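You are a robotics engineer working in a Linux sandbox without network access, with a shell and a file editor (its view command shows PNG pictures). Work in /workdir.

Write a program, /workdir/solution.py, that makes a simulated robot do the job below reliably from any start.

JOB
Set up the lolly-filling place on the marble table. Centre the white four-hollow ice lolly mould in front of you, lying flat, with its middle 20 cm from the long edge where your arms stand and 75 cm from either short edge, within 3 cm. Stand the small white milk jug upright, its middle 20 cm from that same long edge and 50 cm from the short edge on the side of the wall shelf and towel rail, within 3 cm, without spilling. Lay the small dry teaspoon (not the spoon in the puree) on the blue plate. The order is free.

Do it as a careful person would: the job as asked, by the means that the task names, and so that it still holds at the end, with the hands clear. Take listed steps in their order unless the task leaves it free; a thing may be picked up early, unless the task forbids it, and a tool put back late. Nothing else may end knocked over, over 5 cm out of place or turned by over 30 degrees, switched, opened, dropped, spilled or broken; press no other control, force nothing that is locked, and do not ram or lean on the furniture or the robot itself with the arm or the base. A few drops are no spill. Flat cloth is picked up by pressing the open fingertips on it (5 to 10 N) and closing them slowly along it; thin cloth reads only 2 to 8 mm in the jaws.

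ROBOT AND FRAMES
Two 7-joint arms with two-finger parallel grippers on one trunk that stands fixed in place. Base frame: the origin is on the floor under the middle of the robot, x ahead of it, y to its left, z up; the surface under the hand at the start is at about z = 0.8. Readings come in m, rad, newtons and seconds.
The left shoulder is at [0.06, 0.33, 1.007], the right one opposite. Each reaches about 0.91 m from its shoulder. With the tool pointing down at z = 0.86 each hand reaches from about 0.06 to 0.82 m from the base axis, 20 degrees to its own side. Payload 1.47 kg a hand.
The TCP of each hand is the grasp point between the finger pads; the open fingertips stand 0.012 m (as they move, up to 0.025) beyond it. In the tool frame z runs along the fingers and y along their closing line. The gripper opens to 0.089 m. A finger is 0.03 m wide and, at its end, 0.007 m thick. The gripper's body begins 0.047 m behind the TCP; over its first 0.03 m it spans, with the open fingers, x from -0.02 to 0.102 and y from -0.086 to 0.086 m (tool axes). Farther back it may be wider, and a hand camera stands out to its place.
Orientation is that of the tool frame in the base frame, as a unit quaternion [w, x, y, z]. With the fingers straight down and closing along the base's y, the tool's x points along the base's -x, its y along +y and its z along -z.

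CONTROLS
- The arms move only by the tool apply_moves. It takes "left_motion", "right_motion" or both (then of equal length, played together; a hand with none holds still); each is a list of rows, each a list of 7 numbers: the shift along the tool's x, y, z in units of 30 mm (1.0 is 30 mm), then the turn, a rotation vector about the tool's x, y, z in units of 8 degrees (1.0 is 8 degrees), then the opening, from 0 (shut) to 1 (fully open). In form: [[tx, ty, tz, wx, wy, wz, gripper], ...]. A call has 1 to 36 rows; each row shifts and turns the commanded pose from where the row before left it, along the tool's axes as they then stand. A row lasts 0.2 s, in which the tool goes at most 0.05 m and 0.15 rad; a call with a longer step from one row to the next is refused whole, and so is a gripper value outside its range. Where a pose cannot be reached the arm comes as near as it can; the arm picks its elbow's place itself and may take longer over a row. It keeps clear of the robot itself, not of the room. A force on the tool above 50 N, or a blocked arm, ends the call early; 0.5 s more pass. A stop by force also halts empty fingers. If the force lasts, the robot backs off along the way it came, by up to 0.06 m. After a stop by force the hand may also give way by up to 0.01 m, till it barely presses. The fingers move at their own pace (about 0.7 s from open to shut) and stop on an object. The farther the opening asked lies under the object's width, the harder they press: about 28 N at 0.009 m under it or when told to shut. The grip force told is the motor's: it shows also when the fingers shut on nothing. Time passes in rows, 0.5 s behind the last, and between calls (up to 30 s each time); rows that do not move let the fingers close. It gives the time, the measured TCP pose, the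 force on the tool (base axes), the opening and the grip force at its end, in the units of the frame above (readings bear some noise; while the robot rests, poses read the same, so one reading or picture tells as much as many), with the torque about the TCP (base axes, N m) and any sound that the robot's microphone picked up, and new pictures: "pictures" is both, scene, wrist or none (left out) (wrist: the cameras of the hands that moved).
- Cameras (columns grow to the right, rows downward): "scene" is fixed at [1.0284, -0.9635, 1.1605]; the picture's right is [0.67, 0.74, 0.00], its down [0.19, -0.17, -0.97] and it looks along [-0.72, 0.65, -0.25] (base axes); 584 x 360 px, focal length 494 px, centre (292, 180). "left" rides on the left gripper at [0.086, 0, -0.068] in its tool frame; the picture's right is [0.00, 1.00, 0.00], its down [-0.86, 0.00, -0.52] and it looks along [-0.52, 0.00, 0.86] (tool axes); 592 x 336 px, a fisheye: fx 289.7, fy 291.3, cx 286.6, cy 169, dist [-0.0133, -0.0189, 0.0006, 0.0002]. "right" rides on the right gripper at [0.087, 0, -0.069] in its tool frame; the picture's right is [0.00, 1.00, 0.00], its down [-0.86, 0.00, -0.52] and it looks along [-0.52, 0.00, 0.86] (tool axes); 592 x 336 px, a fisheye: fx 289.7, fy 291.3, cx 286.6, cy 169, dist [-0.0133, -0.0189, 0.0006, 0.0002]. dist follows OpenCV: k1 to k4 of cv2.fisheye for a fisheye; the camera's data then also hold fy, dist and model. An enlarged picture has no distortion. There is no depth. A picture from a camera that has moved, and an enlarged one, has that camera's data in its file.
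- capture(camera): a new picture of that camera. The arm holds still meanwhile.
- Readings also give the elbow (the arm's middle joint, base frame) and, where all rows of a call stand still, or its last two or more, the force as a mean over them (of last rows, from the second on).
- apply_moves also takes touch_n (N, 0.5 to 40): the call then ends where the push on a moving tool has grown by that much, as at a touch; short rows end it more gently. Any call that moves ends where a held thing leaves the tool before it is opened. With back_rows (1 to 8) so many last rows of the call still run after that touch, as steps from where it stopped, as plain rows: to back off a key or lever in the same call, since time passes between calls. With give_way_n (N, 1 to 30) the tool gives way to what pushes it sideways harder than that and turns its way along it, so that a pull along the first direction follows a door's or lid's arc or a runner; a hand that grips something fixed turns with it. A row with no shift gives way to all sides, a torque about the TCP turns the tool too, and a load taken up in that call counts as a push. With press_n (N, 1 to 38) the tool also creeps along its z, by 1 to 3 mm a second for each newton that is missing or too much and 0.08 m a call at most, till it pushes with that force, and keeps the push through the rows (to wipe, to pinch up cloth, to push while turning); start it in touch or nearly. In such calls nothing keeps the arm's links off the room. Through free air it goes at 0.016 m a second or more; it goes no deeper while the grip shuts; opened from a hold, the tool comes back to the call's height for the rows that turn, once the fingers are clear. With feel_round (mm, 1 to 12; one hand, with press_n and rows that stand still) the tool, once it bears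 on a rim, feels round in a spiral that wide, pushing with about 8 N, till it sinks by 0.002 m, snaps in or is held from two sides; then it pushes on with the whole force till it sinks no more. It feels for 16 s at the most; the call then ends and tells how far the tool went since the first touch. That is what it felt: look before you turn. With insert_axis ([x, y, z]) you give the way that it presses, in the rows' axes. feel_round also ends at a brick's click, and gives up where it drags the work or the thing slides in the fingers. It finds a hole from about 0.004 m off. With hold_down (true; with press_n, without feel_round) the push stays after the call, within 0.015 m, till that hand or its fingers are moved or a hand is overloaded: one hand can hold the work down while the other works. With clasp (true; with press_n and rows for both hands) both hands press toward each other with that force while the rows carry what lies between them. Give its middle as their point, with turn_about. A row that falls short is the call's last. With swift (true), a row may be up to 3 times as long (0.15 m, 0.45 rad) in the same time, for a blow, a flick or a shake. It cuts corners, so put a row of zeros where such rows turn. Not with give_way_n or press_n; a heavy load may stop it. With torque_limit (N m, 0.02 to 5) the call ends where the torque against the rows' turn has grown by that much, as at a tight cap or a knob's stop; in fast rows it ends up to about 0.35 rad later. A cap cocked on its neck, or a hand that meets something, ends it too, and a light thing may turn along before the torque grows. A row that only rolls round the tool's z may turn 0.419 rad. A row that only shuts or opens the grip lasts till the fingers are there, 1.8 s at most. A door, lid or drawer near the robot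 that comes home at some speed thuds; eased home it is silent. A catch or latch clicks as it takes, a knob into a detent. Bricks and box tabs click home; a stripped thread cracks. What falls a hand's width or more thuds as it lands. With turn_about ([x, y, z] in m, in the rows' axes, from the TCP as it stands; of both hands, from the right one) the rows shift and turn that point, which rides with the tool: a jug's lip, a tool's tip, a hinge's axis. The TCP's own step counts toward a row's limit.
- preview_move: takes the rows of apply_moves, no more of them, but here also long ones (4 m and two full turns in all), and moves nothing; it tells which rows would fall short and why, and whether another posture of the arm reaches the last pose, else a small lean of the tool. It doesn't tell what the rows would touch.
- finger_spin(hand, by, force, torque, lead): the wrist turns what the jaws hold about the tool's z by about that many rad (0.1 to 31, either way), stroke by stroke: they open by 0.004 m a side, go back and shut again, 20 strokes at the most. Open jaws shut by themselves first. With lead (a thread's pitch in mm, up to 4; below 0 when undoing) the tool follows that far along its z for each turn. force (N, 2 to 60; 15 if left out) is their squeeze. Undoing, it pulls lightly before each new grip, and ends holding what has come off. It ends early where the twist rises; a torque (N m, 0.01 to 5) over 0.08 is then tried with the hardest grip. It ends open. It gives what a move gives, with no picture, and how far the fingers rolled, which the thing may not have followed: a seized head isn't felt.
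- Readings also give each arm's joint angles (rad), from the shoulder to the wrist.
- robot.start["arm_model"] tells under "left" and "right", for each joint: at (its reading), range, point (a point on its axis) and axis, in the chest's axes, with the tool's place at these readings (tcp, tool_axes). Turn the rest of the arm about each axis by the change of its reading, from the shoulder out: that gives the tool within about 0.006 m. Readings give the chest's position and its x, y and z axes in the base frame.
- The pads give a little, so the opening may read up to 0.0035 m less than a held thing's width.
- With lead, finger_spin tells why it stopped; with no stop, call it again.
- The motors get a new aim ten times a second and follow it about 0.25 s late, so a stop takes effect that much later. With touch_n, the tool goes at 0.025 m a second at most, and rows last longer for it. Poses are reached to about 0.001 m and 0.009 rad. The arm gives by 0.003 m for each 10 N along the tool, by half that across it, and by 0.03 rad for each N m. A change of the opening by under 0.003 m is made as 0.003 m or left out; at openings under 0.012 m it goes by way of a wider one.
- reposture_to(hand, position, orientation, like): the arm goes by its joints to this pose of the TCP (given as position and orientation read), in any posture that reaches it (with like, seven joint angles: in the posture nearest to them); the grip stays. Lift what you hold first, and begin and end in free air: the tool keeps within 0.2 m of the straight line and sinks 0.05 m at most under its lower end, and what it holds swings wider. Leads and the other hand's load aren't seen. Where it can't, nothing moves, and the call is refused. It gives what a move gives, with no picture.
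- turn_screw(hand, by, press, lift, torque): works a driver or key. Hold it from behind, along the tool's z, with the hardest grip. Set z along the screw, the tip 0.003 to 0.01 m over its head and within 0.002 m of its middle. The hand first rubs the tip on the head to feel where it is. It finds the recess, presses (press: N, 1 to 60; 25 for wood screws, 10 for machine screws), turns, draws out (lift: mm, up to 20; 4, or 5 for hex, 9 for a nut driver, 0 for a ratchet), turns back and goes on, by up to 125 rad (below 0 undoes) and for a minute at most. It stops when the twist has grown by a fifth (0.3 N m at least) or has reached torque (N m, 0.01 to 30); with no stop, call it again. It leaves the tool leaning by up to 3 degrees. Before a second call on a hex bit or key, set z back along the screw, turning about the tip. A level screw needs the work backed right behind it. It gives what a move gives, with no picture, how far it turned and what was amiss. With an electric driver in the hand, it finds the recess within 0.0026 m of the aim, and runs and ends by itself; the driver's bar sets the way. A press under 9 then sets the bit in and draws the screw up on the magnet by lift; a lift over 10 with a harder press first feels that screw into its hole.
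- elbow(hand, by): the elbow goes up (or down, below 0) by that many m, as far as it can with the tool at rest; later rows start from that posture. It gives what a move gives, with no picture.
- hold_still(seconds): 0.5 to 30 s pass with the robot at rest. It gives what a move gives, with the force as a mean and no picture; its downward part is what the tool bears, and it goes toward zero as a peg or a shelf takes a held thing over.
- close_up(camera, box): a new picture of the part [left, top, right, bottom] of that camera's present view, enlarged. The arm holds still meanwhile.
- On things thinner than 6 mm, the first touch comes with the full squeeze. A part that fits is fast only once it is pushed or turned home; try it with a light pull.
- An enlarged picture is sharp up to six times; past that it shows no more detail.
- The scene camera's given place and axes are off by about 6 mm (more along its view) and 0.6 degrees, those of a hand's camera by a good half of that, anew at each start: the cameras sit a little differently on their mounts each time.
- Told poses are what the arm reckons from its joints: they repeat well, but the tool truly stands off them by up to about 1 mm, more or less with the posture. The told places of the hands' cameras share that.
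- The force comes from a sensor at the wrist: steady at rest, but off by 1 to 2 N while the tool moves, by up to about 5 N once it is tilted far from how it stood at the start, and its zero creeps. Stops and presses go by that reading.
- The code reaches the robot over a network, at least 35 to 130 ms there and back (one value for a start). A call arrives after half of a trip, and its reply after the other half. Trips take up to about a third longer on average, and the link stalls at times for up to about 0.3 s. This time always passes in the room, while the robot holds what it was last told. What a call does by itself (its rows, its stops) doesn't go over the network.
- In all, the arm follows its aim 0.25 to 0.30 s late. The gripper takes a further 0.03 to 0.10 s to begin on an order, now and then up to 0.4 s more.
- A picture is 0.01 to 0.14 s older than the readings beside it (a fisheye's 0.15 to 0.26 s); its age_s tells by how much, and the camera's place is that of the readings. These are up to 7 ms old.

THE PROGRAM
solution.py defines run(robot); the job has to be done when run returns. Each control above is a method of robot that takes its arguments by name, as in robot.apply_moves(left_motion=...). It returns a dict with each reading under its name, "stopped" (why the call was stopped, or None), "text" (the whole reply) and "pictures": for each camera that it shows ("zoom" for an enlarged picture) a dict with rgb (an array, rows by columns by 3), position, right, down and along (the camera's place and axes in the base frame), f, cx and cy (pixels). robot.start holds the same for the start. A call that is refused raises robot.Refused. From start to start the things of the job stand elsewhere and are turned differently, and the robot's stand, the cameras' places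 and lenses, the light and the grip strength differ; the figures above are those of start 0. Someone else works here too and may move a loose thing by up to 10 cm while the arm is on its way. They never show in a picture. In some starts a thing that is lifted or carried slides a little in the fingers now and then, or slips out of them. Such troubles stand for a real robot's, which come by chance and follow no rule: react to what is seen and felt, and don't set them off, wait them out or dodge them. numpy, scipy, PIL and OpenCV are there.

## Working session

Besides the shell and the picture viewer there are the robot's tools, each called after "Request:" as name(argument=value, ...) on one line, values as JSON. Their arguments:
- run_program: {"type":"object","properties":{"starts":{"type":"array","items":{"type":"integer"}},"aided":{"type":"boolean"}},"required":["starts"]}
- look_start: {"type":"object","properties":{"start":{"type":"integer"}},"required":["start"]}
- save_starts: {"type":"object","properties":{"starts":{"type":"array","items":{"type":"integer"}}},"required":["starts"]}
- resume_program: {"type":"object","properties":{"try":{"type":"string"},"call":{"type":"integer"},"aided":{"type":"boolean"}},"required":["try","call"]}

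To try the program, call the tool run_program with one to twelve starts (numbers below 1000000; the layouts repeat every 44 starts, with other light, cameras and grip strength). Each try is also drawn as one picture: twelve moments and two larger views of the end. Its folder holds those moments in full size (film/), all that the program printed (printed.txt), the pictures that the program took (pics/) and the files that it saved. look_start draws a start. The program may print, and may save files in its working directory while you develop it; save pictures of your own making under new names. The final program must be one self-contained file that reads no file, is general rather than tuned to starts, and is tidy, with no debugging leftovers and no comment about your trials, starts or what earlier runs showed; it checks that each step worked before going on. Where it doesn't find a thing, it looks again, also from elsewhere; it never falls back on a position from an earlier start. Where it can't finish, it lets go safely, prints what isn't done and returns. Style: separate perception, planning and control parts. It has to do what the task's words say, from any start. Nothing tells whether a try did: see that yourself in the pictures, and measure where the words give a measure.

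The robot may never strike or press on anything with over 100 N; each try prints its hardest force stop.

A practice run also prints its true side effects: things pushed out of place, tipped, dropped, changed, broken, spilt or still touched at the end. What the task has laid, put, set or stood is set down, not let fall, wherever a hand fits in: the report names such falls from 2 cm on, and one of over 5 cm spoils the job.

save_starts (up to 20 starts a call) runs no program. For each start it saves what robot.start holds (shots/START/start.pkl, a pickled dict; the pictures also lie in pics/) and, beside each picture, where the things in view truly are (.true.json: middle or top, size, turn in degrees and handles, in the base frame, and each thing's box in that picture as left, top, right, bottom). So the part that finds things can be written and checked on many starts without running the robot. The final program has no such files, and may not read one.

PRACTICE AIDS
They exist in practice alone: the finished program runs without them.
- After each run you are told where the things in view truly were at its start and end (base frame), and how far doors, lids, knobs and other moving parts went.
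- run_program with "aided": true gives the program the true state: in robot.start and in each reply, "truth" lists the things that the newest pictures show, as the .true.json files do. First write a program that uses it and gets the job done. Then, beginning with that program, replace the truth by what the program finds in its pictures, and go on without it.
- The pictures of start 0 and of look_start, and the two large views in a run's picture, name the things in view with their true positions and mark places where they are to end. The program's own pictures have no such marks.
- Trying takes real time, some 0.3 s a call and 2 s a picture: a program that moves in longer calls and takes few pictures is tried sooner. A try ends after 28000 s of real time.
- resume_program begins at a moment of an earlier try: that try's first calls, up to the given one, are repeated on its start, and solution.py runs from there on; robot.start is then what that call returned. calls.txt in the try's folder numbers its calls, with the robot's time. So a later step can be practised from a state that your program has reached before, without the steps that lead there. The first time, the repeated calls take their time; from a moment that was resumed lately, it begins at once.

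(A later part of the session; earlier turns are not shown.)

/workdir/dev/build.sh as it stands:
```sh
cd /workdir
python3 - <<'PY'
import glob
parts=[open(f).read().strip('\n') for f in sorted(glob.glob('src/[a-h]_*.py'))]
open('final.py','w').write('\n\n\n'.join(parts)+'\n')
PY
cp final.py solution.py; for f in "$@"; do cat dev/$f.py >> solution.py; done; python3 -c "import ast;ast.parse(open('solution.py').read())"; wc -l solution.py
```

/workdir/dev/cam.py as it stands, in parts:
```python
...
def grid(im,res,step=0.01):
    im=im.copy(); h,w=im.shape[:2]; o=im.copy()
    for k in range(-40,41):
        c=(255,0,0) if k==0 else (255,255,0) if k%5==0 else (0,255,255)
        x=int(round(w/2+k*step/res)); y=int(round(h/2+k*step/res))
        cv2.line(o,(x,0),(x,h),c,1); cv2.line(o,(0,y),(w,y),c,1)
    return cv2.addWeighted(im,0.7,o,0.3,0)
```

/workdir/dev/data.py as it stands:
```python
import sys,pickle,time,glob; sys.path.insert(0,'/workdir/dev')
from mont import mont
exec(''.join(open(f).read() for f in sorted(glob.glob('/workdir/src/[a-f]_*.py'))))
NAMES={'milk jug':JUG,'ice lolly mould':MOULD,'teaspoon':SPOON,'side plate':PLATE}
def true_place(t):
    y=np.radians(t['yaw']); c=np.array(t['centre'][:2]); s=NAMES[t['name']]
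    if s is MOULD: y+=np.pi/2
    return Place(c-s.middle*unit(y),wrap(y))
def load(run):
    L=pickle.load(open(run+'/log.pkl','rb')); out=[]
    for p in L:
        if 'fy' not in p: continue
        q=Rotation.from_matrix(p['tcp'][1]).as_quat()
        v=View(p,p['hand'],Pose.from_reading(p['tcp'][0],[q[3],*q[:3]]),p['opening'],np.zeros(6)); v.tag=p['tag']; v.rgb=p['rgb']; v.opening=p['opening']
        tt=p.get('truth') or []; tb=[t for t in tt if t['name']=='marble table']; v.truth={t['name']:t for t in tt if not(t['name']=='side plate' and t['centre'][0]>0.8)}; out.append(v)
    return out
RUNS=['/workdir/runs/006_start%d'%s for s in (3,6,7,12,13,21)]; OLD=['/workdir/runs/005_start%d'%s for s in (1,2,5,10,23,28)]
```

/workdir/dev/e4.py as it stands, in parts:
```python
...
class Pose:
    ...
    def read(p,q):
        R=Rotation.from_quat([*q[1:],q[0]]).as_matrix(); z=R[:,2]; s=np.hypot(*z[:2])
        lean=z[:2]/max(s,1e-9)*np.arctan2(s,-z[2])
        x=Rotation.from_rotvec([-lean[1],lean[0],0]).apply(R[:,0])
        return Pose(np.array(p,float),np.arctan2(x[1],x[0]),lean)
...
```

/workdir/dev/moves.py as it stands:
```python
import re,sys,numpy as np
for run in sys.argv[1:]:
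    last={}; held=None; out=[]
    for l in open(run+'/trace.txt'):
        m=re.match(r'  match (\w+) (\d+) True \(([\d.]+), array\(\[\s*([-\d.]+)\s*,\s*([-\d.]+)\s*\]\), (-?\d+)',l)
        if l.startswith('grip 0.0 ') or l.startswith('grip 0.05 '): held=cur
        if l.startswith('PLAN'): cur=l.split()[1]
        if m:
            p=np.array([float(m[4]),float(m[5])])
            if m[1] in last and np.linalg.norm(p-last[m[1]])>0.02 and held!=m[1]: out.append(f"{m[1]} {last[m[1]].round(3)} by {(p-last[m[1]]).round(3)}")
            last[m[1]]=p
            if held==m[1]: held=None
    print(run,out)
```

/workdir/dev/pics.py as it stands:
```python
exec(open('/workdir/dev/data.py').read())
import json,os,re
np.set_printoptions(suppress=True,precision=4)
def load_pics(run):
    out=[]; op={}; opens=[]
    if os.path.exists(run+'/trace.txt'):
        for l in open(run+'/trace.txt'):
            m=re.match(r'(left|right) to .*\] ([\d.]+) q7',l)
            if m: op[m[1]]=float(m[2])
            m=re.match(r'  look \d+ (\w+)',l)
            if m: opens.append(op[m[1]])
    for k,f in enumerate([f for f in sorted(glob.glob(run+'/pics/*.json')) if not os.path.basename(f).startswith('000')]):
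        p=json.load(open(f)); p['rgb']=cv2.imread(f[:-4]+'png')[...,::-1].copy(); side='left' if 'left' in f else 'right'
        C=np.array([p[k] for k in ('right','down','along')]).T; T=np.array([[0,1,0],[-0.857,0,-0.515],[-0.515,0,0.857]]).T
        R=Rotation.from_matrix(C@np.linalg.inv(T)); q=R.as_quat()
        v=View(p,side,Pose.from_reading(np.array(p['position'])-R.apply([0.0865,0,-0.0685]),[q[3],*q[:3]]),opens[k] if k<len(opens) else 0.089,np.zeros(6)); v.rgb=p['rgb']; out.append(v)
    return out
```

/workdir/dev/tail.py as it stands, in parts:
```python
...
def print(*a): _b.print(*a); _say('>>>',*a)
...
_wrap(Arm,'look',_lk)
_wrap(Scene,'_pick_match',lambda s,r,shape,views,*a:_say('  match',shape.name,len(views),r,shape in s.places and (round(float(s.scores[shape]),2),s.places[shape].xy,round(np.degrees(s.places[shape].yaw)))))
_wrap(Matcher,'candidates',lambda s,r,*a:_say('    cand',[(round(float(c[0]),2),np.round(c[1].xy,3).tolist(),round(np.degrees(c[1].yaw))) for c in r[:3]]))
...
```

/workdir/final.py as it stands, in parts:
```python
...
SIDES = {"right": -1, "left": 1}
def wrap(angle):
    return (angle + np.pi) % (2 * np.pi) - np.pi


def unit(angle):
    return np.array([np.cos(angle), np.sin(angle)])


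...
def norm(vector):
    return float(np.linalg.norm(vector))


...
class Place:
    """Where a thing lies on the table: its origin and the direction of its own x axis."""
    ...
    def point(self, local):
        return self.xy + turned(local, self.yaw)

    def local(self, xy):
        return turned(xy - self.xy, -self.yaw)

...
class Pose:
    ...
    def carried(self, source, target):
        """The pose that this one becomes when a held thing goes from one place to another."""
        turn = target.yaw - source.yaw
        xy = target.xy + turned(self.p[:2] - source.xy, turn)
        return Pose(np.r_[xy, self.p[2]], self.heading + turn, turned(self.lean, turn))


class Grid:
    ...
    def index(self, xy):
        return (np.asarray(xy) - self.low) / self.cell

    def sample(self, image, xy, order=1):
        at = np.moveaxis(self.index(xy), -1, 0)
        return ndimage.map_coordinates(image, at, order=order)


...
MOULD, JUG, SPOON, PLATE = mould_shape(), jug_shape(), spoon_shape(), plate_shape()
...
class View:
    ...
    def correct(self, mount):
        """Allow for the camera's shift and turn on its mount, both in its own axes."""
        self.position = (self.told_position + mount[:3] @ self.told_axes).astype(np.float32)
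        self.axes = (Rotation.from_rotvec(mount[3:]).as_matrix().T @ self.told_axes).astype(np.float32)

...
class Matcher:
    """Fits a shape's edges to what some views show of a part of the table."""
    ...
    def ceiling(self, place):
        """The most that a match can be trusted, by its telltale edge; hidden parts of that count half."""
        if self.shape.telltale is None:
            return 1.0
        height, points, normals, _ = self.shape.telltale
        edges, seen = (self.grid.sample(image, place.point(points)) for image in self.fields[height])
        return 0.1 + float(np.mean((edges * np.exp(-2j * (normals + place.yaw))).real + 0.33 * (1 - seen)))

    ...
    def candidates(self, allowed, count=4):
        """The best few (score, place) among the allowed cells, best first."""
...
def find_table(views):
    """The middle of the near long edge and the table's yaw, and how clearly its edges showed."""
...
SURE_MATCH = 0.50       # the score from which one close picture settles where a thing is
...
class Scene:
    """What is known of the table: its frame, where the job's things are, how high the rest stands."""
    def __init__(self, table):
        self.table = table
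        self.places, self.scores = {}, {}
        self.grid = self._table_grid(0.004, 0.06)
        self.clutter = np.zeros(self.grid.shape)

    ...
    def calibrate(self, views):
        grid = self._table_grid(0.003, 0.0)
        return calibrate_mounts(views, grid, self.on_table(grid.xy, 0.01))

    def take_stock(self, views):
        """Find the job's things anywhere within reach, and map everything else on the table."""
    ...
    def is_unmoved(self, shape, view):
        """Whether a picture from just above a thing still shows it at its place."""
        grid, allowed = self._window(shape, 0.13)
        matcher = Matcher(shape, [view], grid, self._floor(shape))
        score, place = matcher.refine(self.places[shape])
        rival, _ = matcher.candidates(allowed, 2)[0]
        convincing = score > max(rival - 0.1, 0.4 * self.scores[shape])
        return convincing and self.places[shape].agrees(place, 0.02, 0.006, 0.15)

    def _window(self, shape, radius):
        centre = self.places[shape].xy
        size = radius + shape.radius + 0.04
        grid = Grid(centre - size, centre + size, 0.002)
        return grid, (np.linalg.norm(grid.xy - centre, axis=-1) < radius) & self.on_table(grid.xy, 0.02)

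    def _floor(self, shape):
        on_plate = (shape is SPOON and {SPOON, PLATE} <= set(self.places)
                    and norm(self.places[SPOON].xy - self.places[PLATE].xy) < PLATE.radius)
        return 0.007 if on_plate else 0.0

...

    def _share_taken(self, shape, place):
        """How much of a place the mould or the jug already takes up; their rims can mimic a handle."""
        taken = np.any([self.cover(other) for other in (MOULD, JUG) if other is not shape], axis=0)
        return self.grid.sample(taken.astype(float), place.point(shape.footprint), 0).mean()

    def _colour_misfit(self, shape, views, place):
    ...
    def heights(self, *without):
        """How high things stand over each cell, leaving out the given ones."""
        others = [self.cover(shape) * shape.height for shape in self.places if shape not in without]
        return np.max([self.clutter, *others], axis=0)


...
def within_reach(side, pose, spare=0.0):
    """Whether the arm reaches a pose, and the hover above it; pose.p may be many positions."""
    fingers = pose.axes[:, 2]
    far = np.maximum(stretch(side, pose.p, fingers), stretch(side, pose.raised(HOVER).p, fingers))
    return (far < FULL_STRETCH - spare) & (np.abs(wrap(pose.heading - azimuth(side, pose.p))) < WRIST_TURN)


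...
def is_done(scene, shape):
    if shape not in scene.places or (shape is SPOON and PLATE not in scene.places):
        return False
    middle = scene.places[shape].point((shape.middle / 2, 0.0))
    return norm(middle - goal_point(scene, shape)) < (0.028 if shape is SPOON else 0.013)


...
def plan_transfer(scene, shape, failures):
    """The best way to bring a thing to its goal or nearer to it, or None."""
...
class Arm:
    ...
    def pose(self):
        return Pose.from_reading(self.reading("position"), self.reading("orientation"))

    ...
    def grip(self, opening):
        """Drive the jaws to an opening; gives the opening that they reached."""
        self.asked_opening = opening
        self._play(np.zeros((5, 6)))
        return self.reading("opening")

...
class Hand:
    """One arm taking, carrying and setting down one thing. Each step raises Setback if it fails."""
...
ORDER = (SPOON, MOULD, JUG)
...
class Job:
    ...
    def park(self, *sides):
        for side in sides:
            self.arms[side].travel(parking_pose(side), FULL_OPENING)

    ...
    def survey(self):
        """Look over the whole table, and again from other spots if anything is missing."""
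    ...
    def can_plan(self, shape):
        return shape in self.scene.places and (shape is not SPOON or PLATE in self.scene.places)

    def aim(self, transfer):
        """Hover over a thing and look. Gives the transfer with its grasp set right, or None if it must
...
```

```bash
cd /workdir && ls runs | tail -3 && grep -E "match|cand|PLAN|>>>|unmoved|grip" runs/016_start98/trace.txt | cut -c1-190 | head -150
```

```text
015_start89
015_start98
016_start98
    cand [(0.96, [0.481, 0.229], -168), (0.96, [0.481, 0.229], -13), (0.96, [0.481, 0.229], 1)]
  match plate 12 True (0.96, array([0.4815, 0.2286]), -168)
    cand [(0.62, [0.7, -0.226], -41), (0.62, [0.7, -0.227], -41), (0.46, [0.66, -0.272], -41)]
  match mould 12 True (0.62, array([ 0.6995, -0.2265]), -41)
    cand [(0.61, [0.398, -0.452], -87), (0.38, [0.712, -0.575], -177), (0.31, [0.9, 0.389], -118)]
  match jug 12 True (0.61, array([ 0.398 , -0.4522]), -87)
    cand [(0.47, [0.724, -0.651], 169), (0.44, [0.616, 0.599], 100), (0.42, [0.61, -0.659], 175)]
  match teaspoon 12 True (0.37, array([ 0.6603, -0.4247]), -89)
PLAN teaspoon (('right', 3.141592653589793), (0.008, 0), array([0., 0.]), 'floor', 0.0, 0.09, False, 4.87, array([ 0.4603, -0.1447]), -89, np.float64(0.036))
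    cand [(0.49, [0.65, -0.382], -101), (0.45, [0.605, -0.469], -85), (0.45, [0.605, -0.469], -84)]
  match teaspoon 1 False (0.37, array([ 0.6603, -0.4247]), -89)
>>> teaspoon: not made out from above, looking from other sides
    cand [(0.43, [0.648, -0.375], -102), (0.43, [0.649, -0.372], -97), (0.41, [0.815, -0.48], -96)]
  match teaspoon 3 False (0.37, array([ 0.6603, -0.4247]), -89)
    cand [(0.95, [0.481, 0.229], -166), (0.95, [0.481, 0.229], -1), (0.44, [0.463, 0.239], -178)]
  match plate 12 True (0.95, array([0.4811, 0.2287]), -166)
    cand [(0.61, [0.7, -0.226], -41), (0.61, [0.7, -0.226], -41), (0.45, [0.66, -0.272], -41)]
  match mould 12 True (0.61, array([ 0.6997, -0.2264]), -41)
    cand [(0.63, [0.398, -0.452], -88), (0.33, [0.901, 0.405], -110), (0.31, [0.702, -0.692], 179)]
  match jug 12 True (0.63, array([ 0.3984, -0.4521]), -88)
    cand [(0.5, [0.727, -0.651], 170), (0.5, [0.727, -0.651], 170), (0.42, [0.605, -0.658], 175)]
  match teaspoon 12 False False
    cand [(0.96, [0.482, 0.228], -168), (0.96, [0.482, 0.228], 1), (0.5, [0.965, 0.362], 180)]
  match plate 12 True (0.96, array([0.4816, 0.2285]), -168)
    cand [(0.63, [0.699, -0.226], -41), (0.63, [0.699, -0.226], -41), (0.47, [0.66, -0.272], -41)]
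  match mould 12 True (0.63, array([ 0.6994, -0.2261]), -41)
    cand [(0.62, [0.398, -0.452], -87), (0.35, [0.713, -0.575], 180), (0.29, [0.896, 0.386], -112)]
  match jug 12 True (0.62, array([ 0.3977, -0.4524]), -87)
    cand [(0.49, [0.726, -0.651], 169), (0.42, [0.616, 0.595], 101), (0.42, [0.62, -0.659], -9)]
  match teaspoon 12 True (0.4, array([ 0.8021, -0.671 ]), -80)
PLAN teaspoon (('right', 0.0), (0.008, 0), array([25., 21.]), 'floor', 0.0, 3.34, True, 6.39, array([0.4816, 0.2285]), -5, np.float64(0.030000000000000047))
    cand [(0.54, [0.819, -0.567], -93), (0.54, [0.818, -0.567], -92), (0.49, [0.726, -0.704], 171)]
  match teaspoon 1 False (0.4, array([ 0.8021, -0.671 ]), -80)
>>> teaspoon: not made out from above, looking from other sides
    cand [(0.47, [0.724, -0.654], 174), (0.46, [0.725, -0.653], 172), (0.45, [0.727, -0.704], 171)]
  match teaspoon 3 False (0.4, array([ 0.8021, -0.671 ]), -80)
    cand [(0.96, [0.482, 0.229], 0), (0.96, [0.482, 0.229], -168), (0.44, [0.462, 0.24], 180)]
  match plate 12 True (0.96, array([0.4815, 0.2287]), 0)
    cand [(0.61, [0.7, -0.227], -41), (0.61, [0.7, -0.227], -41), (0.46, [0.66, -0.272], -41)]
  match mould 12 True (0.61, array([ 0.6999, -0.2266]), -41)
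    cand [(0.64, [0.398, -0.452], -88), (0.35, [0.961, 0.372], 118), (0.32, [0.895, 0.408], 45)]
  match jug 12 True (0.64, array([ 0.3981, -0.4522]), -88)
    cand [(0.46, [0.732, -0.652], 168), (0.44, [0.606, -0.658], 176), (0.43, [0.626, -0.66], -10)]
  match teaspoon 12 True (0.38, array([ 0.8227, -0.6832]), -96)
PLAN teaspoon None
PLAN mould (('right', 0.0), (0, 0), array([0., 0.]), 'floor', 0.0, 0.04, True, 0.44, array([ 0.486, -0.052]), 0, np.float64(0.014))
    cand [(0.59, [0.702, -0.228], -41), (0.59, [0.702, -0.228], -41), (0.47, [0.662, -0.273], -41)]
  match mould 1 True (0.59, array([ 0.7021, -0.2277]), -41)
    cand [(0.52, [0.701, -0.229], -42), (0.39, [0.661, -0.272], -44)]
  unmoved True
    cand [(0.44, [0.704, -0.231], -41), (0.34, [0.664, -0.275], -42)]
  unmoved True
grip 0.0 0.0208 [0.8, 0.3, -0.2]
grip 0.04 0.0396 [0.5, -0.3, 0.0]
    cand [(0.61, [0.485, -0.054], 0), (0.61, [0.485, -0.054], 0), (0.48, [0.485, 0.006], 0)]
  match mould 1 True (0.61, array([ 0.4852, -0.0544]), 0)
PLAN teaspoon None
PLAN jug (('right', 0.0), (0, 0), array([0., 0.]), 'floor', 0.0, 0.06, True, 0.31, array([ 0.4756, -0.2925]), -88, np.float64(0.014))
    cand [(0.66, [0.399, -0.449], -89), (0.38, [0.4, -0.468], -89), (0.32, [0.289, -0.38], -71)]
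  match jug 1 True (0.66, array([ 0.3993, -0.4495]), -89)
    cand [(0.61, [0.399, -0.449], -88), (0.38, [0.305, -0.539], 87)]
  unmoved True
    cand [(0.53, [0.398, -0.449], -88), (0.35, [0.31, -0.543], 84)]
  unmoved True
grip 0.05 0.0631 [1.7, 0.1, 0.1]
grip 0.089 0.0888 [0.4, 0.0, -0.4]
    cand [(0.71, [0.475, -0.292], -89), (0.38, [0.476, -0.31], -89), (0.35, [0.481, -0.164], 174)]
  match jug 1 True (0.71, array([ 0.4749, -0.2924]), -89)
PLAN teaspoon None
    cand [(0.96, [0.481, 0.229], 3), (0.96, [0.481, 0.229], -2), (0.96, [0.481, 0.229], 179)]
  match plate 4 True (0.96, array([0.4813, 0.2288]), 3)
    cand [(0.27, [0.718, -0.643], -143), (0.25, [0.686, -0.659], -176), (0.24, [0.7, -0.59], -115)]
  match teaspoon 4 False (0.38, array([ 0.8227, -0.6832]), -96)
    cand [(0.95, [0.482, 0.229], -1), (0.48, [0.966, 0.362], 1), (0.44, [0.463, 0.239], 2)]
  match plate 12 True (0.95, array([0.4818, 0.2288]), -1)
    cand [(0.64, [0.482, -0.054], 0), (0.64, [0.482, -0.054], 0), (0.47, [0.482, 0.006], 0)]
  match mould 12 True (0.64, array([ 0.4819, -0.0542]), 0)
    cand [(0.61, [0.474, -0.296], -87), (0.34, [0.712, -0.576], 178), (0.3, [0.896, 0.386], -114)]
  match jug 12 True (0.61, array([ 0.4737, -0.2958]), -87)
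    cand [(0.49, [0.727, -0.651], 168), (0.43, [0.616, 0.598], 100), (0.42, [0.73, -0.708], 172)]
  match teaspoon 12 True (0.41, array([ 0.8192, -0.6716]), -98)
    cand [(0.94, [0.482, 0.229], -168), (0.94, [0.482, 0.229], -179), (0.44, [0.463, 0.238], -179)]
  match plate 12 True (0.94, array([0.4818, 0.2288]), -168)
    cand [(0.63, [0.483, -0.054], 0), (0.63, [0.483, -0.054], 0), (0.46, [0.482, 0.006], 1)]
  match mould 12 True (0.63, array([ 0.4829, -0.0544]), 0)
    cand [(0.62, [0.474, -0.296], -91), (0.33, [0.9, 0.405], -112), (0.33, [0.957, 0.432], 180)]
  match jug 12 True (0.62, array([ 0.4736, -0.2961]), -91)
    cand [(0.46, [0.728, -0.652], 169), (0.44, [0.607, -0.658], 176), (0.42, [0.727, -0.709], 173)]
  match teaspoon 12 True (0.41, array([ 0.8211, -0.6784]), -95)
PLAN teaspoon (('right', 0.0), (0.008, 0), array([25., 30.]), 'floor', 0.0, 5.36, True, 10.15, array([0.4818, 0.2288]), -80, np.float64(0.03))
    cand [(0.5, [0.823, -0.694], 100), (0.5, [0.823, -0.694], 101), (0.49, [0.723, -0.703], 171)]
  match teaspoon 1 False (0.41, array([ 0.8211, -0.6784]), -95)
>>> teaspoon: not made out from above, looking from other sides
    cand [(0.46, [0.724, -0.654], 173), (0.46, [0.729, -0.655], 174), (0.44, [0.727, -0.704], 170)]
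  match teaspoon 3 False (0.41, array([ 0.8211, -0.6784]), -95)
    cand [(0.95, [0.482, 0.229], -21), (0.95, [0.482, 0.229], 6), (0.95, [0.482, 0.229], -179)]
  match plate 12 True (0.95, array([0.4821, 0.2293]), -21)
    cand [(0.63, [0.482, -0.054], 0), (0.63, [0.483, -0.054], 0), (0.46, [0.482, 0.007], 0)]
  match mould 12 True (0.63, array([ 0.4825, -0.0537]), 0)
    cand [(0.59, [0.474, -0.295], -89), (0.31, [0.897, 0.388], -113), (0.31, [0.712, -0.574], 179)]
  match jug 12 True (0.59, array([ 0.4737, -0.2954]), -89)
    cand [(0.46, [0.725, -0.651], 169), (0.42, [0.616, 0.599], 100), (0.42, [0.731, -0.709], 171)]
  match teaspoon 12 True (0.4, array([ 0.8184, -0.6675]), -100)
    cand [(0.57, [0.726, -0.703], 171), (0.45, [0.732, -0.654], 9)]
  unmoved False
>>> teaspoon: it does not show where it was
    cand [(0.52, [0.822, -0.684], 99), (0.48, [0.803, -0.672], -82), (0.48, [0.726, -0.704], 172)]
  match teaspoon 1 False (0.4, array([ 0.8184, -0.668 ]), -100)
>>> teaspoon: not made out from above, looking from other sides
    cand [(0.47, [0.726, -0.653], 172), (0.47, [0.726, -0.653], 172), (0.44, [0.727, -0.706], 169)]
  match teaspoon 3 True (0.43, array([ 0.813 , -0.4832]), 100)
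PLAN teaspoon (('right', 3.141592653589793), (0.008, 0), array([ 0., 27.]), 'floor', 0.0, 4.14, True, 8.1, array([0.4821, 0.2293]), 100, np.float64(0.03))
    cand [(0.44, [0.813, -0.494], 98), (0.44, [0.812, -0.481], 100), (0.43, [0.815, -0.506], -94)]
  match teaspoon 1 False (0.43, array([ 0.813 , -0.4832]), 100)
>>> teaspoon: not made out from above, looking from other sides
    cand [(0.51, [0.724, -0.651], 170), (0.4, [0.657, -0.423], -87), (0.36, [0.814, -0.475], 98)]
  match teaspoon 3 False (0.43, array([ 0.813 , -0.4832]), 100)
    cand [(0.95, [0.481, 0.229], 1), (0.42, [0.463, 0.24], -180), (0.37, [0.965, 0.362], -178)]
  match plate 12 True (0.95, array([0.4811, 0.2288]), 1)
    cand [(0.65, [0.482, -0.055], 0), (0.65, [0.482, -0.055], 0), (0.48, [0.482, 0.006], 0)]
  match mould 12 True (0.65, array([ 0.4817, -0.0548]), 0)
    cand [(0.61, [0.473, -0.295], -93), (0.34, [0.959, 0.432], -180), (0.33, [0.9, 0.405], -110)]
  match jug 12 True (0.61, array([ 0.4732, -0.2953]), -93)
    cand [(0.49, [0.727, -0.651], 169), (0.49, [0.727, -0.651], 169), (0.44, [0.606, -0.658], 175)]
  match teaspoon 12 False False
    cand [(0.95, [0.482, 0.229], 179), (0.95, [0.482, 0.229], 12), (0.51, [0.967, 0.361], 180)]
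  match plate 12 True (0.95, array([0.4817, 0.229 ]), 179)
    cand [(0.64, [0.482, -0.054], 0), (0.64, [0.482, -0.054], 0), (0.47, [0.482, 0.006], 0)]
  match mould 12 True (0.64, array([ 0.4821, -0.0542]), 0)
    cand [(0.58, [0.473, -0.296], -89), (0.33, [0.712, -0.576], 177), (0.3, [0.9, 0.388], -118)]
  match jug 12 True (0.58, array([ 0.4734, -0.2958]), -89)
    cand [(0.47, [0.725, -0.651], 169), (0.43, [0.616, 0.595], 101), (0.42, [0.729, -0.708], 171)]
  match teaspoon 12 True (0.41, array([ 0.819, -0.675]), -98)
PLAN teaspoon (('right', 0.0), (0.008, 0), array([25., 30.]), 'floor', 0.0, 5.61, True, 10.49, array([0.4817, 0.229 ]), -68, np.float64(0.036))
    cand [(0.49, [0.824, -0.694], 100), (0.49, [0.728, -0.703], 172), (0.45, [0.803, -0.69], 84)]
  match teaspoon 1 False (0.41, array([ 0.819, -0.675]), -98)
>>> teaspoon: not made out from above, looking from other sides
    cand [(0.46, [0.729, -0.655], 174), (0.45, [0.726, -0.704], 169), (0.4, [0.814, -0.493], 100)]
  match teaspoon 3 False (0.41, array([ 0.819, -0.675]), -98)
    cand [(0.95, [0.481, 0.229], 0), (0.41, [0.464, 0.239], -178), (0.39, [0.965, 0.362], -179)]
  match plate 12 True (0.95, array([0.4812, 0.2288]), 0)
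    cand [(0.64, [0.482, -0.055], 0), (0.64, [0.482, -0.055], 0), (0.47, [0.482, 0.006], 0)]
  match mould 12 True (0.64, array([ 0.4817, -0.0546]), 0)
    cand [(0.62, [0.473, -0.295], -92), (0.34, [0.901, 0.406], -110), (0.32, [0.955, 0.429], -18)]
  match jug 12 True (0.62, array([ 0.4735, -0.2952]), -92)
    cand [(0.49, [0.725, -0.651], 170), (0.49, [0.725, -0.651], 170), (0.42, [0.727, -0.708], 174)]
  match teaspoon 12 True (0.39, array([ 0.6285, -0.6547]), -16)
PLAN teaspoon None
    cand [(0.95, [0.481, 0.229], 2), (0.95, [0.481, 0.229], 172), (0.95, [0.481, 0.229], -170)]
  match plate 4 True (0.95, array([0.4811, 0.229 ]), 2)
```

View /workdir/runs/016_start98/film.png

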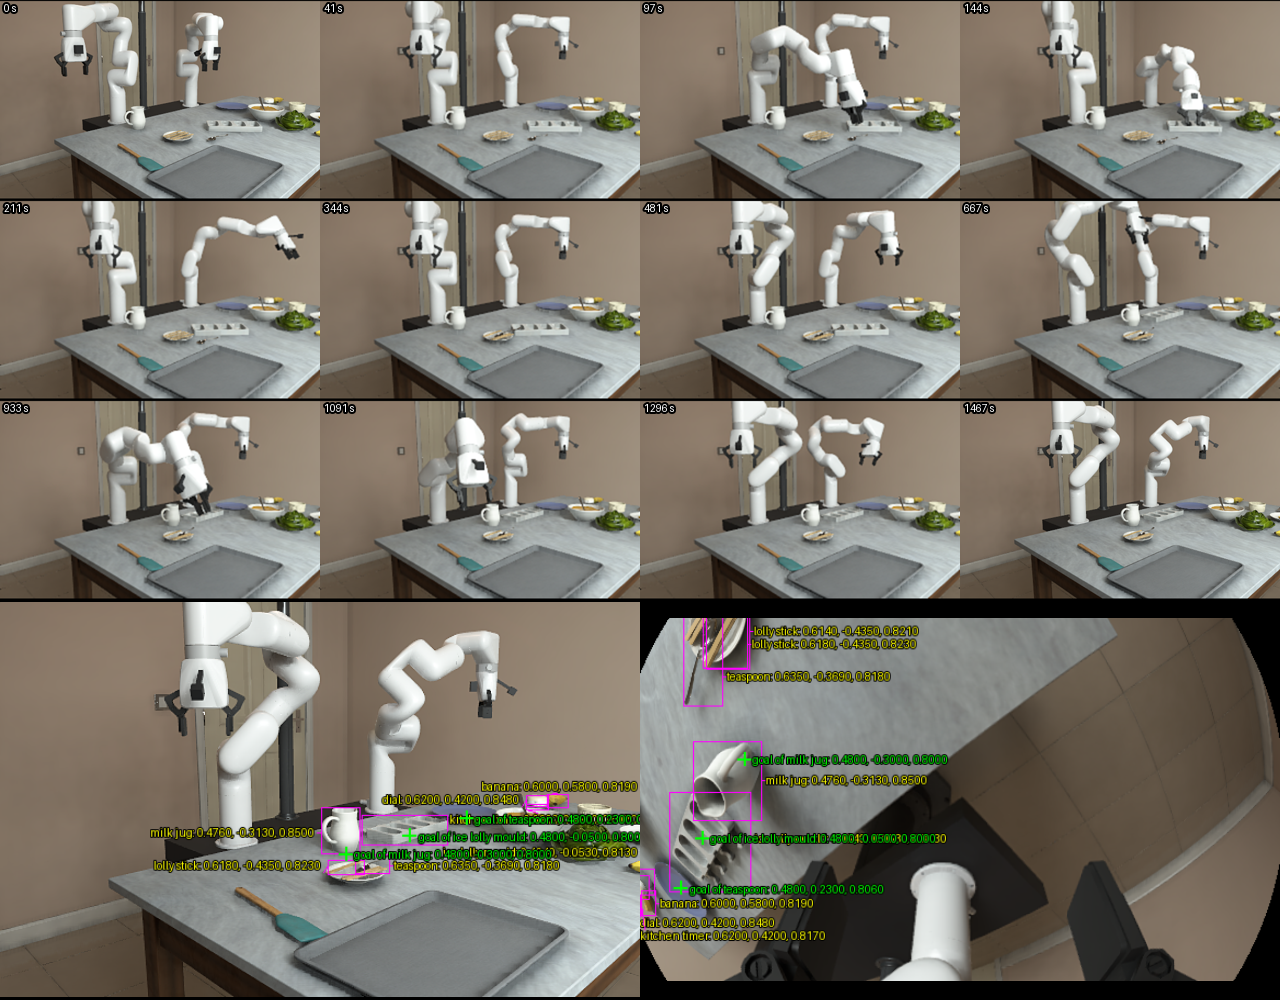

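```bash
cd /workdir && cat > dev/t19.py <<'EOF'
exec(open('/workdir/dev/pics.py').read())
V=load_pics('/workdir/runs/015_start98')
S0=V[:12]; T,c=find_table(S0); M=Scene(T).calibrate(S0)
for v in V: v.correct(M[v.side])
S=Scene(find_table(S0)[0]); S.take_stock(V[26:38])
S.places[SPOON]=Place(np.array([.65,-.376]),-1.7)
for n,k in ((39,1),(42,3),(43,1),(44,1),(47,3),(48,1),(51,1),(52,1),(55,3),(171,12)):
    views=V[n-k:n]; grid,al=S._window(SPOON,0.14)
    for fl in (0,.007,.014,.021):
        A=Matcher(SPOON,views,grid,fl)
        c=[(round(min(s,A.ceiling(p))-S._colour_misfit(SPOON,views,p)-.2*S._share_taken(SPOON,p),2),round(s,2),np.round(p.xy,3).tolist(),round(np.degrees(p.yaw))) for s,p in A.candidates(al,6)]
        print(n,k,fl,[tuple(map(lambda x: float(x) if np.isscalar(x) else x,q)) for q in sorted(c,key=lambda q:-q[0])[:3]])
EOF
python3 dev/t19.py; python3 dev/moves.py runs/010_* runs/013_* 2>&1 | tail -40
```

```text
39 1 0 [(0.45, 0.49, [0.654, -0.381], -104.0), (0.44, 0.51, [0.612, -0.316], -50.0), (0.35, 0.42, [0.629, -0.452], -75.0)]
39 1 0.007 [(0.45, 0.52, [0.611, -0.315], -51.0), (0.31, 0.49, [0.662, -0.356], 79.0), (0.3, 0.49, [0.662, -0.354], 79.0)]
39 1 0.014 [(0.46, 0.5, [0.653, -0.376], -100.0), (0.45, 0.51, [0.609, -0.313], -51.0), (0.33, 0.45, [0.662, -0.408], -87.0)]
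39 1 0.021 [(0.45, 0.5, [0.652, -0.37], -101.0), (0.44, 0.51, [0.607, -0.312], -50.0), (0.36, 0.42, [0.654, -0.451], -106.0)]
42 3 0 [(0.42, 0.47, [0.654, -0.374], -101.0), (0.34, 0.34, [0.604, -0.463], 98.0), (0.33, 0.35, [0.68, -0.432], -106.0)]
42 3 0.007 [(0.47, 0.51, [0.653, -0.377], -100.0), (0.47, 0.51, [0.653, -0.377], -100.0), (0.31, 0.38, [0.662, -0.421], -83.0)]
42 3 0.014 [(0.48, 0.53, [0.652, -0.376], -99.0), (0.35, 0.4, [0.658, -0.423], -85.0), (0.29, 0.38, [0.652, -0.396], -97.0)]
42 3 0.021 [(0.48, 0.52, [0.652, -0.375], -99.0), (0.48, 0.52, [0.652, -0.375], -99.0), (0.35, 0.41, [0.659, -0.42], -86.0)]
43 1 0 [(0.41, 0.52, [0.651, -0.382], -112.0), (0.41, 0.48, [0.65, -0.384], -101.0), (0.4, 0.42, [0.606, -0.321], -48.0)]
43 1 0.007 [(0.47, 0.47, [0.625, -0.437], 81.0), (0.41, 0.52, [0.653, -0.376], -112.0), (0.37, 0.44, [0.659, -0.354], -125.0)]
43 1 0.014 [(0.4, 0.52, [0.651, -0.373], -114.0), (0.35, 0.42, [0.663, -0.348], -126.0), (0.34, 0.39, [0.607, -0.314], -47.0)]
43 1 0.021 [(0.42, 0.5, [0.652, -0.369], -114.0), (0.35, 0.46, [0.649, -0.4], -97.0), (0.26, 0.44, [0.683, -0.31], 65.0)]
44 1 0 [(0.41, 0.44, [0.605, -0.473], 89.0), (0.4, 0.46, [0.657, -0.354], -124.0), (0.39, 0.44, [0.604, -0.455], 90.0)]
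44 1 0.007 [(0.41, 0.53, [0.648, -0.384], -101.0), (0.39, 0.46, [0.658, -0.351], -124.0), (0.38, 0.49, [0.653, -0.373], -109.0)]
44 1 0.014 [(0.41, 0.53, [0.65, -0.374], -102.0), (0.39, 0.42, [0.65, -0.391], -98.0), (0.37, 0.46, [0.662, -0.346], -126.0)]
44 1 0.021 [(0.42, 0.53, [0.652, -0.371], -101.0), (0.37, 0.44, [0.659, -0.342], -131.0), (0.32, 0.42, [0.615, -0.443], 93.0)]
47 3 0 [(0.42, 0.46, [0.649, -0.378], -99.0), (0.35, 0.35, [0.645, -0.473], 104.0), (0.33, 0.33, [0.6, -0.463], 96.0)]
47 3 0.007 [(0.46, 0.5, [0.65, -0.377], -99.0), (0.46, 0.5, [0.65, -0.377], -99.0), (0.35, 0.35, [0.648, -0.471], 105.0)]
47 3 0.014 [(0.49, 0.53, [0.651, -0.377], -98.0), (0.49, 0.53, [0.651, -0.377], -98.0), (0.29, 0.32, [0.609, -0.464], 92.0)]
47 3 0.021 [(0.48, 0.53, [0.652, -0.377], -97.0), (0.48, 0.53, [0.652, -0.377], -97.0), (0.25, 0.35, [0.661, -0.418], -84.0)]
48 1 0 [(0.49, 0.58, [0.652, -0.375], -100.0), (0.4, 0.4, [0.619, -0.435], 76.0), (0.38, 0.48, [0.655, -0.375], -94.0)]
48 1 0.007 [(0.52, 0.59, [0.652, -0.375], -99.0), (0.37, 0.41, [0.656, -0.395], -91.0), (0.36, 0.37, [0.604, -0.322], -48.0)]
48 1 0.014 [(0.53, 0.6, [0.651, -0.377], -98.0), (0.43, 0.5, [0.653, -0.371], -102.0), (0.37, 0.37, [0.604, -0.325], -48.0)]
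48 1 0.021 [(0.54, 0.62, [0.651, -0.377], -98.0), (0.54, 0.62, [0.651, -0.377], -98.0), (0.39, 0.42, [0.653, -0.395], -92.0)]
51 1 0 [(0.56, 0.61, [0.658, -0.375], -90.0), (0.36, 0.39, [0.606, -0.32], -47.0), (0.31, 0.45, [0.661, -0.349], 84.0)]
51 1 0.007 [(0.5, 0.6, [0.657, -0.375], -92.0), (0.36, 0.38, [0.607, -0.323], -47.0), (0.33, 0.47, [0.66, -0.353], 85.0)]
51 1 0.014 [(0.59, 0.66, [0.657, -0.377], -93.0), (0.44, 0.5, [0.653, -0.371], -97.0), (0.38, 0.38, [0.607, -0.326], -46.0)]
51 1 0.021 [(0.55, 0.65, [0.657, -0.377], -93.0), (0.38, 0.38, [0.607, -0.328], -46.0), (0.36, 0.45, [0.661, -0.383], -84.0)]
52 1 0 [(0.43, 0.45, [0.665, -0.399], -81.0), (0.4, 0.44, [0.608, -0.321], -48.0), (0.36, 0.49, [0.661, -0.362], 84.0)]
52 1 0.007 [(0.4, 0.43, [0.664, -0.395], -81.0), (0.39, 0.44, [0.609, -0.318], -47.0), (0.35, 0.48, [0.661, -0.362], 84.0)]
52 1 0.014 [(0.46, 0.48, [0.663, -0.421], -90.0), (0.36, 0.42, [0.609, -0.314], -47.0), (0.32, 0.45, [0.661, -0.358], 85.0)]
52 1 0.021 [(0.47, 0.48, [0.664, -0.414], -89.0), (0.37, 0.41, [0.66, -0.381], -75.0), (0.3, 0.48, [0.683, -0.309], 66.0)]
55 3 0 [(0.38, 0.43, [0.652, -0.375], -95.0), (0.38, 0.43, [0.652, -0.375], -95.0), (0.34, 0.34, [0.68, -0.433], -108.0)]
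55 3 0.007 [(0.39, 0.44, [0.653, -0.375], -94.0), (0.35, 0.35, [0.606, -0.449], 88.0), (0.33, 0.33, [0.683, -0.43], -108.0)]
55 3 0.014 [(0.32, 0.34, [0.608, -0.449], 88.0), (0.32, 0.33, [0.683, -0.426], -108.0), (0.29, 0.43, [0.661, -0.358], 85.0)]
55 3 0.021 [(0.3, 0.41, [0.657, -0.367], -92.0), (0.27, 0.39, [0.661, -0.361], 85.0), (0.24, 0.32, [0.663, -0.412], -84.0)]
171 12 0 [(0.47, 0.49, [0.63, -0.372], -76.0), (0.33, 0.34, [0.687, -0.428], -109.0), (0.31, 0.32, [0.682, -0.457], 91.0)]
171 12 0.007 [(0.55, 0.57, [0.629, -0.37], -76.0), (0.34, 0.35, [0.687, -0.426], -107.0), (0.33, 0.34, [0.682, -0.455], 91.0)]
171 12 0.014 [(0.5, 0.52, [0.629, -0.369], -75.0), (0.33, 0.33, [0.682, -0.449], 90.0), (0.33, 0.33, [0.662, -0.449], 78.0)]
171 12 0.021 [(0.38, 0.4, [0.626, -0.361], -77.0), (0.31, 0.32, [0.686, -0.416], -105.0), (0.31, 0.31, [0.663, -0.445], 76.0)]
runs/010_start1 ['teaspoon [ 0.751 -0.249] by [ 0.046 -0.055]']
runs/010_start10 ['teaspoon [ 0.75  -0.299] by [0.081 0.024]']
runs/010_start13 []
runs/010_start4 []
runs/010_start6 []
runs/010_start7 ['teaspoon [ 0.65  -0.101] by [ 0.026 -0.081]']
runs/010_start8 []
runs/010_start9 ['teaspoon [ 0.65  -0.201] by [0.066 0.012]']
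runs/013_start11 []
runs/013_start14 []
runs/013_start15 ['teaspoon [ 0.648 -0.148] by [0.083 0.019]']
runs/013_start16 []
runs/013_start17 ['mould [ 0.619 -0.087] by [-0.066 -0.03 ]']
runs/013_start18 []
runs/013_start19 []
runs/013_start20 []
runs/013_start22 []
runs/013_start24 []
runs/013_start25 []
runs/013_start26 []
```

```bash
cd /workdir && python3 - <<'EOF'
def sub(f,a,b):
    s=open(f).read(); assert s.count(a)==1,(f,a,s.count(a)); open(f,'w').write(s.replace(a,b))
E='src/e_scene.py'
s=open(E).read()
a=s.index('    def _floor(self'); b=s.index('    def _share_taken')
s=s[:a]+'''    def _possible_floors(self, shape):
        """The heights that a thing may lie at, likeliest first; the teaspoon may have come down on a rim."""
        if shape is not SPOON:
            return (0.0,)
        on_plate = ({SPOON, PLATE} <= set(self.places)
                    and norm(self.places[SPOON].xy - self.places[PLATE].xy) < PLATE.radius)
        return (0.007, 0.0, 0.014) if on_plate else (0.0, 0.007, 0.014)

    def _pick_match(self, shape, views, grid, allowed, least):
        """Note the candidate whose edges, colour and spot fit best, if they fit well enough."""
        candidates = []
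        for rank, floor in enumerate(self._possible_floors(shape)):
            matcher = Matcher(shape, views, grid, floor)
            for score, place in matcher.candidates(allowed, 6):
                doubt = self._colour_misfit(shape, views, place) + 0.2 * self._share_taken(shape, place) + 0.015 * rank
                candidates.append((min(score, matcher.ceiling(place)) - doubt, place, floor))
            best = max(candidates, key=lambda candidate: candidate[0])
            if best[0] >= SURE_MATCH:
                break
        if best[0] >= least:
            self.scores[shape], self.places[shape], self.floors[shape] = best
        return best[0] >= least

'''+s[b:]
open(E,'w').write(s)
sub(E,'self.places, self.scores = {}, {}','self.places, self.scores, self.floors = {}, {}, {}')
sub(E,'Matcher(shape, [view], grid, self._floor(shape))','Matcher(shape, [view], grid, self.floors[shape])')
sub('dev/tail.py',"round(np.degrees(s.places[shape].yaw)))))","round(np.degrees(s.places[shape].yaw)),s.floors[shape])))")
EOF
cat > dev/x_rim.py <<'EOF'

_run=run
def run(robot):
    job=Job(robot); job.survey(); rng=np.random.default_rng()
    drops=[0]; _bring=Job.bring; _letgo=Hand.let_go; flag=[False]
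    def let_go(s):
        if flag[0] and s.holds: s.arm.grip(s.handling.opening)
        _letgo(s)
    Hand.let_go=let_go
    def bring(s,T):
        S=s.scene
        if T.shape is SPOON and T.final and flag[0] is None:
            flag[0]=True
            if drops[0]==0:
                d=rng.uniform(0.06,0.15); k=next(i for i,(p,l) in enumerate(T.route) if norm(p.xy-S.places[PLATE].xy)<d); route=T.route[:max(k,1)+1]
            else:
                src=S.places[SPOON]
                for _ in range(200):
                    tgt=Place(S.places[PLATE].xy+rng.uniform(0.06,0.135)*unit(rng.uniform(-2.9,-0.9)),src.yaw+rng.uniform(-.9,.9))
                    if within_reach(T.grasp.side,T.grasp.pose.carried(src,tgt)) and S.grid.sample(S.heights(SPOON,PLATE),tgt.point(SPOON.footprint),0).max()<.012: break
                route=[(src,.03),(tgt,.03)]
            p=route[-1][0]; print('DROP at',S.places[PLATE].local(p.xy),round(norm(p.xy-S.places[PLATE].xy),3),'radial',round(np.degrees(wrap(p.yaw-np.arctan2(*(p.xy-S.places[PLATE].xy)[::-1])))),'lift',round(route[-1][1],3))
            _bring(s,replace(T,route=route,final=False)); flag[0]=False; drops[0]+=1
            t=[t for t in s.arms[T.grasp.side].robot.capture(camera=T.grasp.side)['truth'] if t['name']=='teaspoon']
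            print('  truth',t and (t[0]['centre'],t[0]['yaw']),'belief',SPOON in S.places and (S.places[SPOON].xy,round(np.degrees(S.places[SPOON].yaw)),round(S.scores[SPOON],2),S.floors[SPOON]))
        else: _bring(s,T)
    Job.bring=bring
    global ORDER
    ORDER_=ORDER
    for n in range(4):
        flag[0]=None; S=job.scene
        if n:
            for _ in range(4):
                T=plan_transfer(S,SPOON,job.failures[SPOON]); T=T and job.aim(T)
                if T: job.bring(T); break
        for g in range(10):
            if not job.can_plan(SPOON) or (is_done(S,SPOON) and flag[0] is not None): break
            T=plan_transfer(S,SPOON,job.failures[SPOON])
            if T is None: print('NO PLAN'); break
            T=job.aim(T)
            if T: job.bring(T)
        print('episode',n,'done',is_done(S,SPOON),'goes',g); job.failures[SPOON].clear()
        if not is_done(S,SPOON): break
    job.park(*SIDES)
EOF
bash dev/build.sh tail x_rim; awk 'length>120' final.py; python3 - <<'EOF'
import pickle,glob
L=pickle.load(open('/workdir/runs/006_start3/log.pkl','rb'))
print([t for p in L for t in (p.get('truth') or []) if t['name']=='teaspoon'][:1])
EOF
```

```text
1383 solution.py
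[{'name': 'teaspoon', 'centre': [0.65, -0.2, 0.807], 'size': [0.14, 0.029, 0.014], 'yaw': -90.0, 'tilt': 0, 'foot_top_z': [0.8, 0.814], 'handles': [[0.65, -0.181, 0.807]]}]
```

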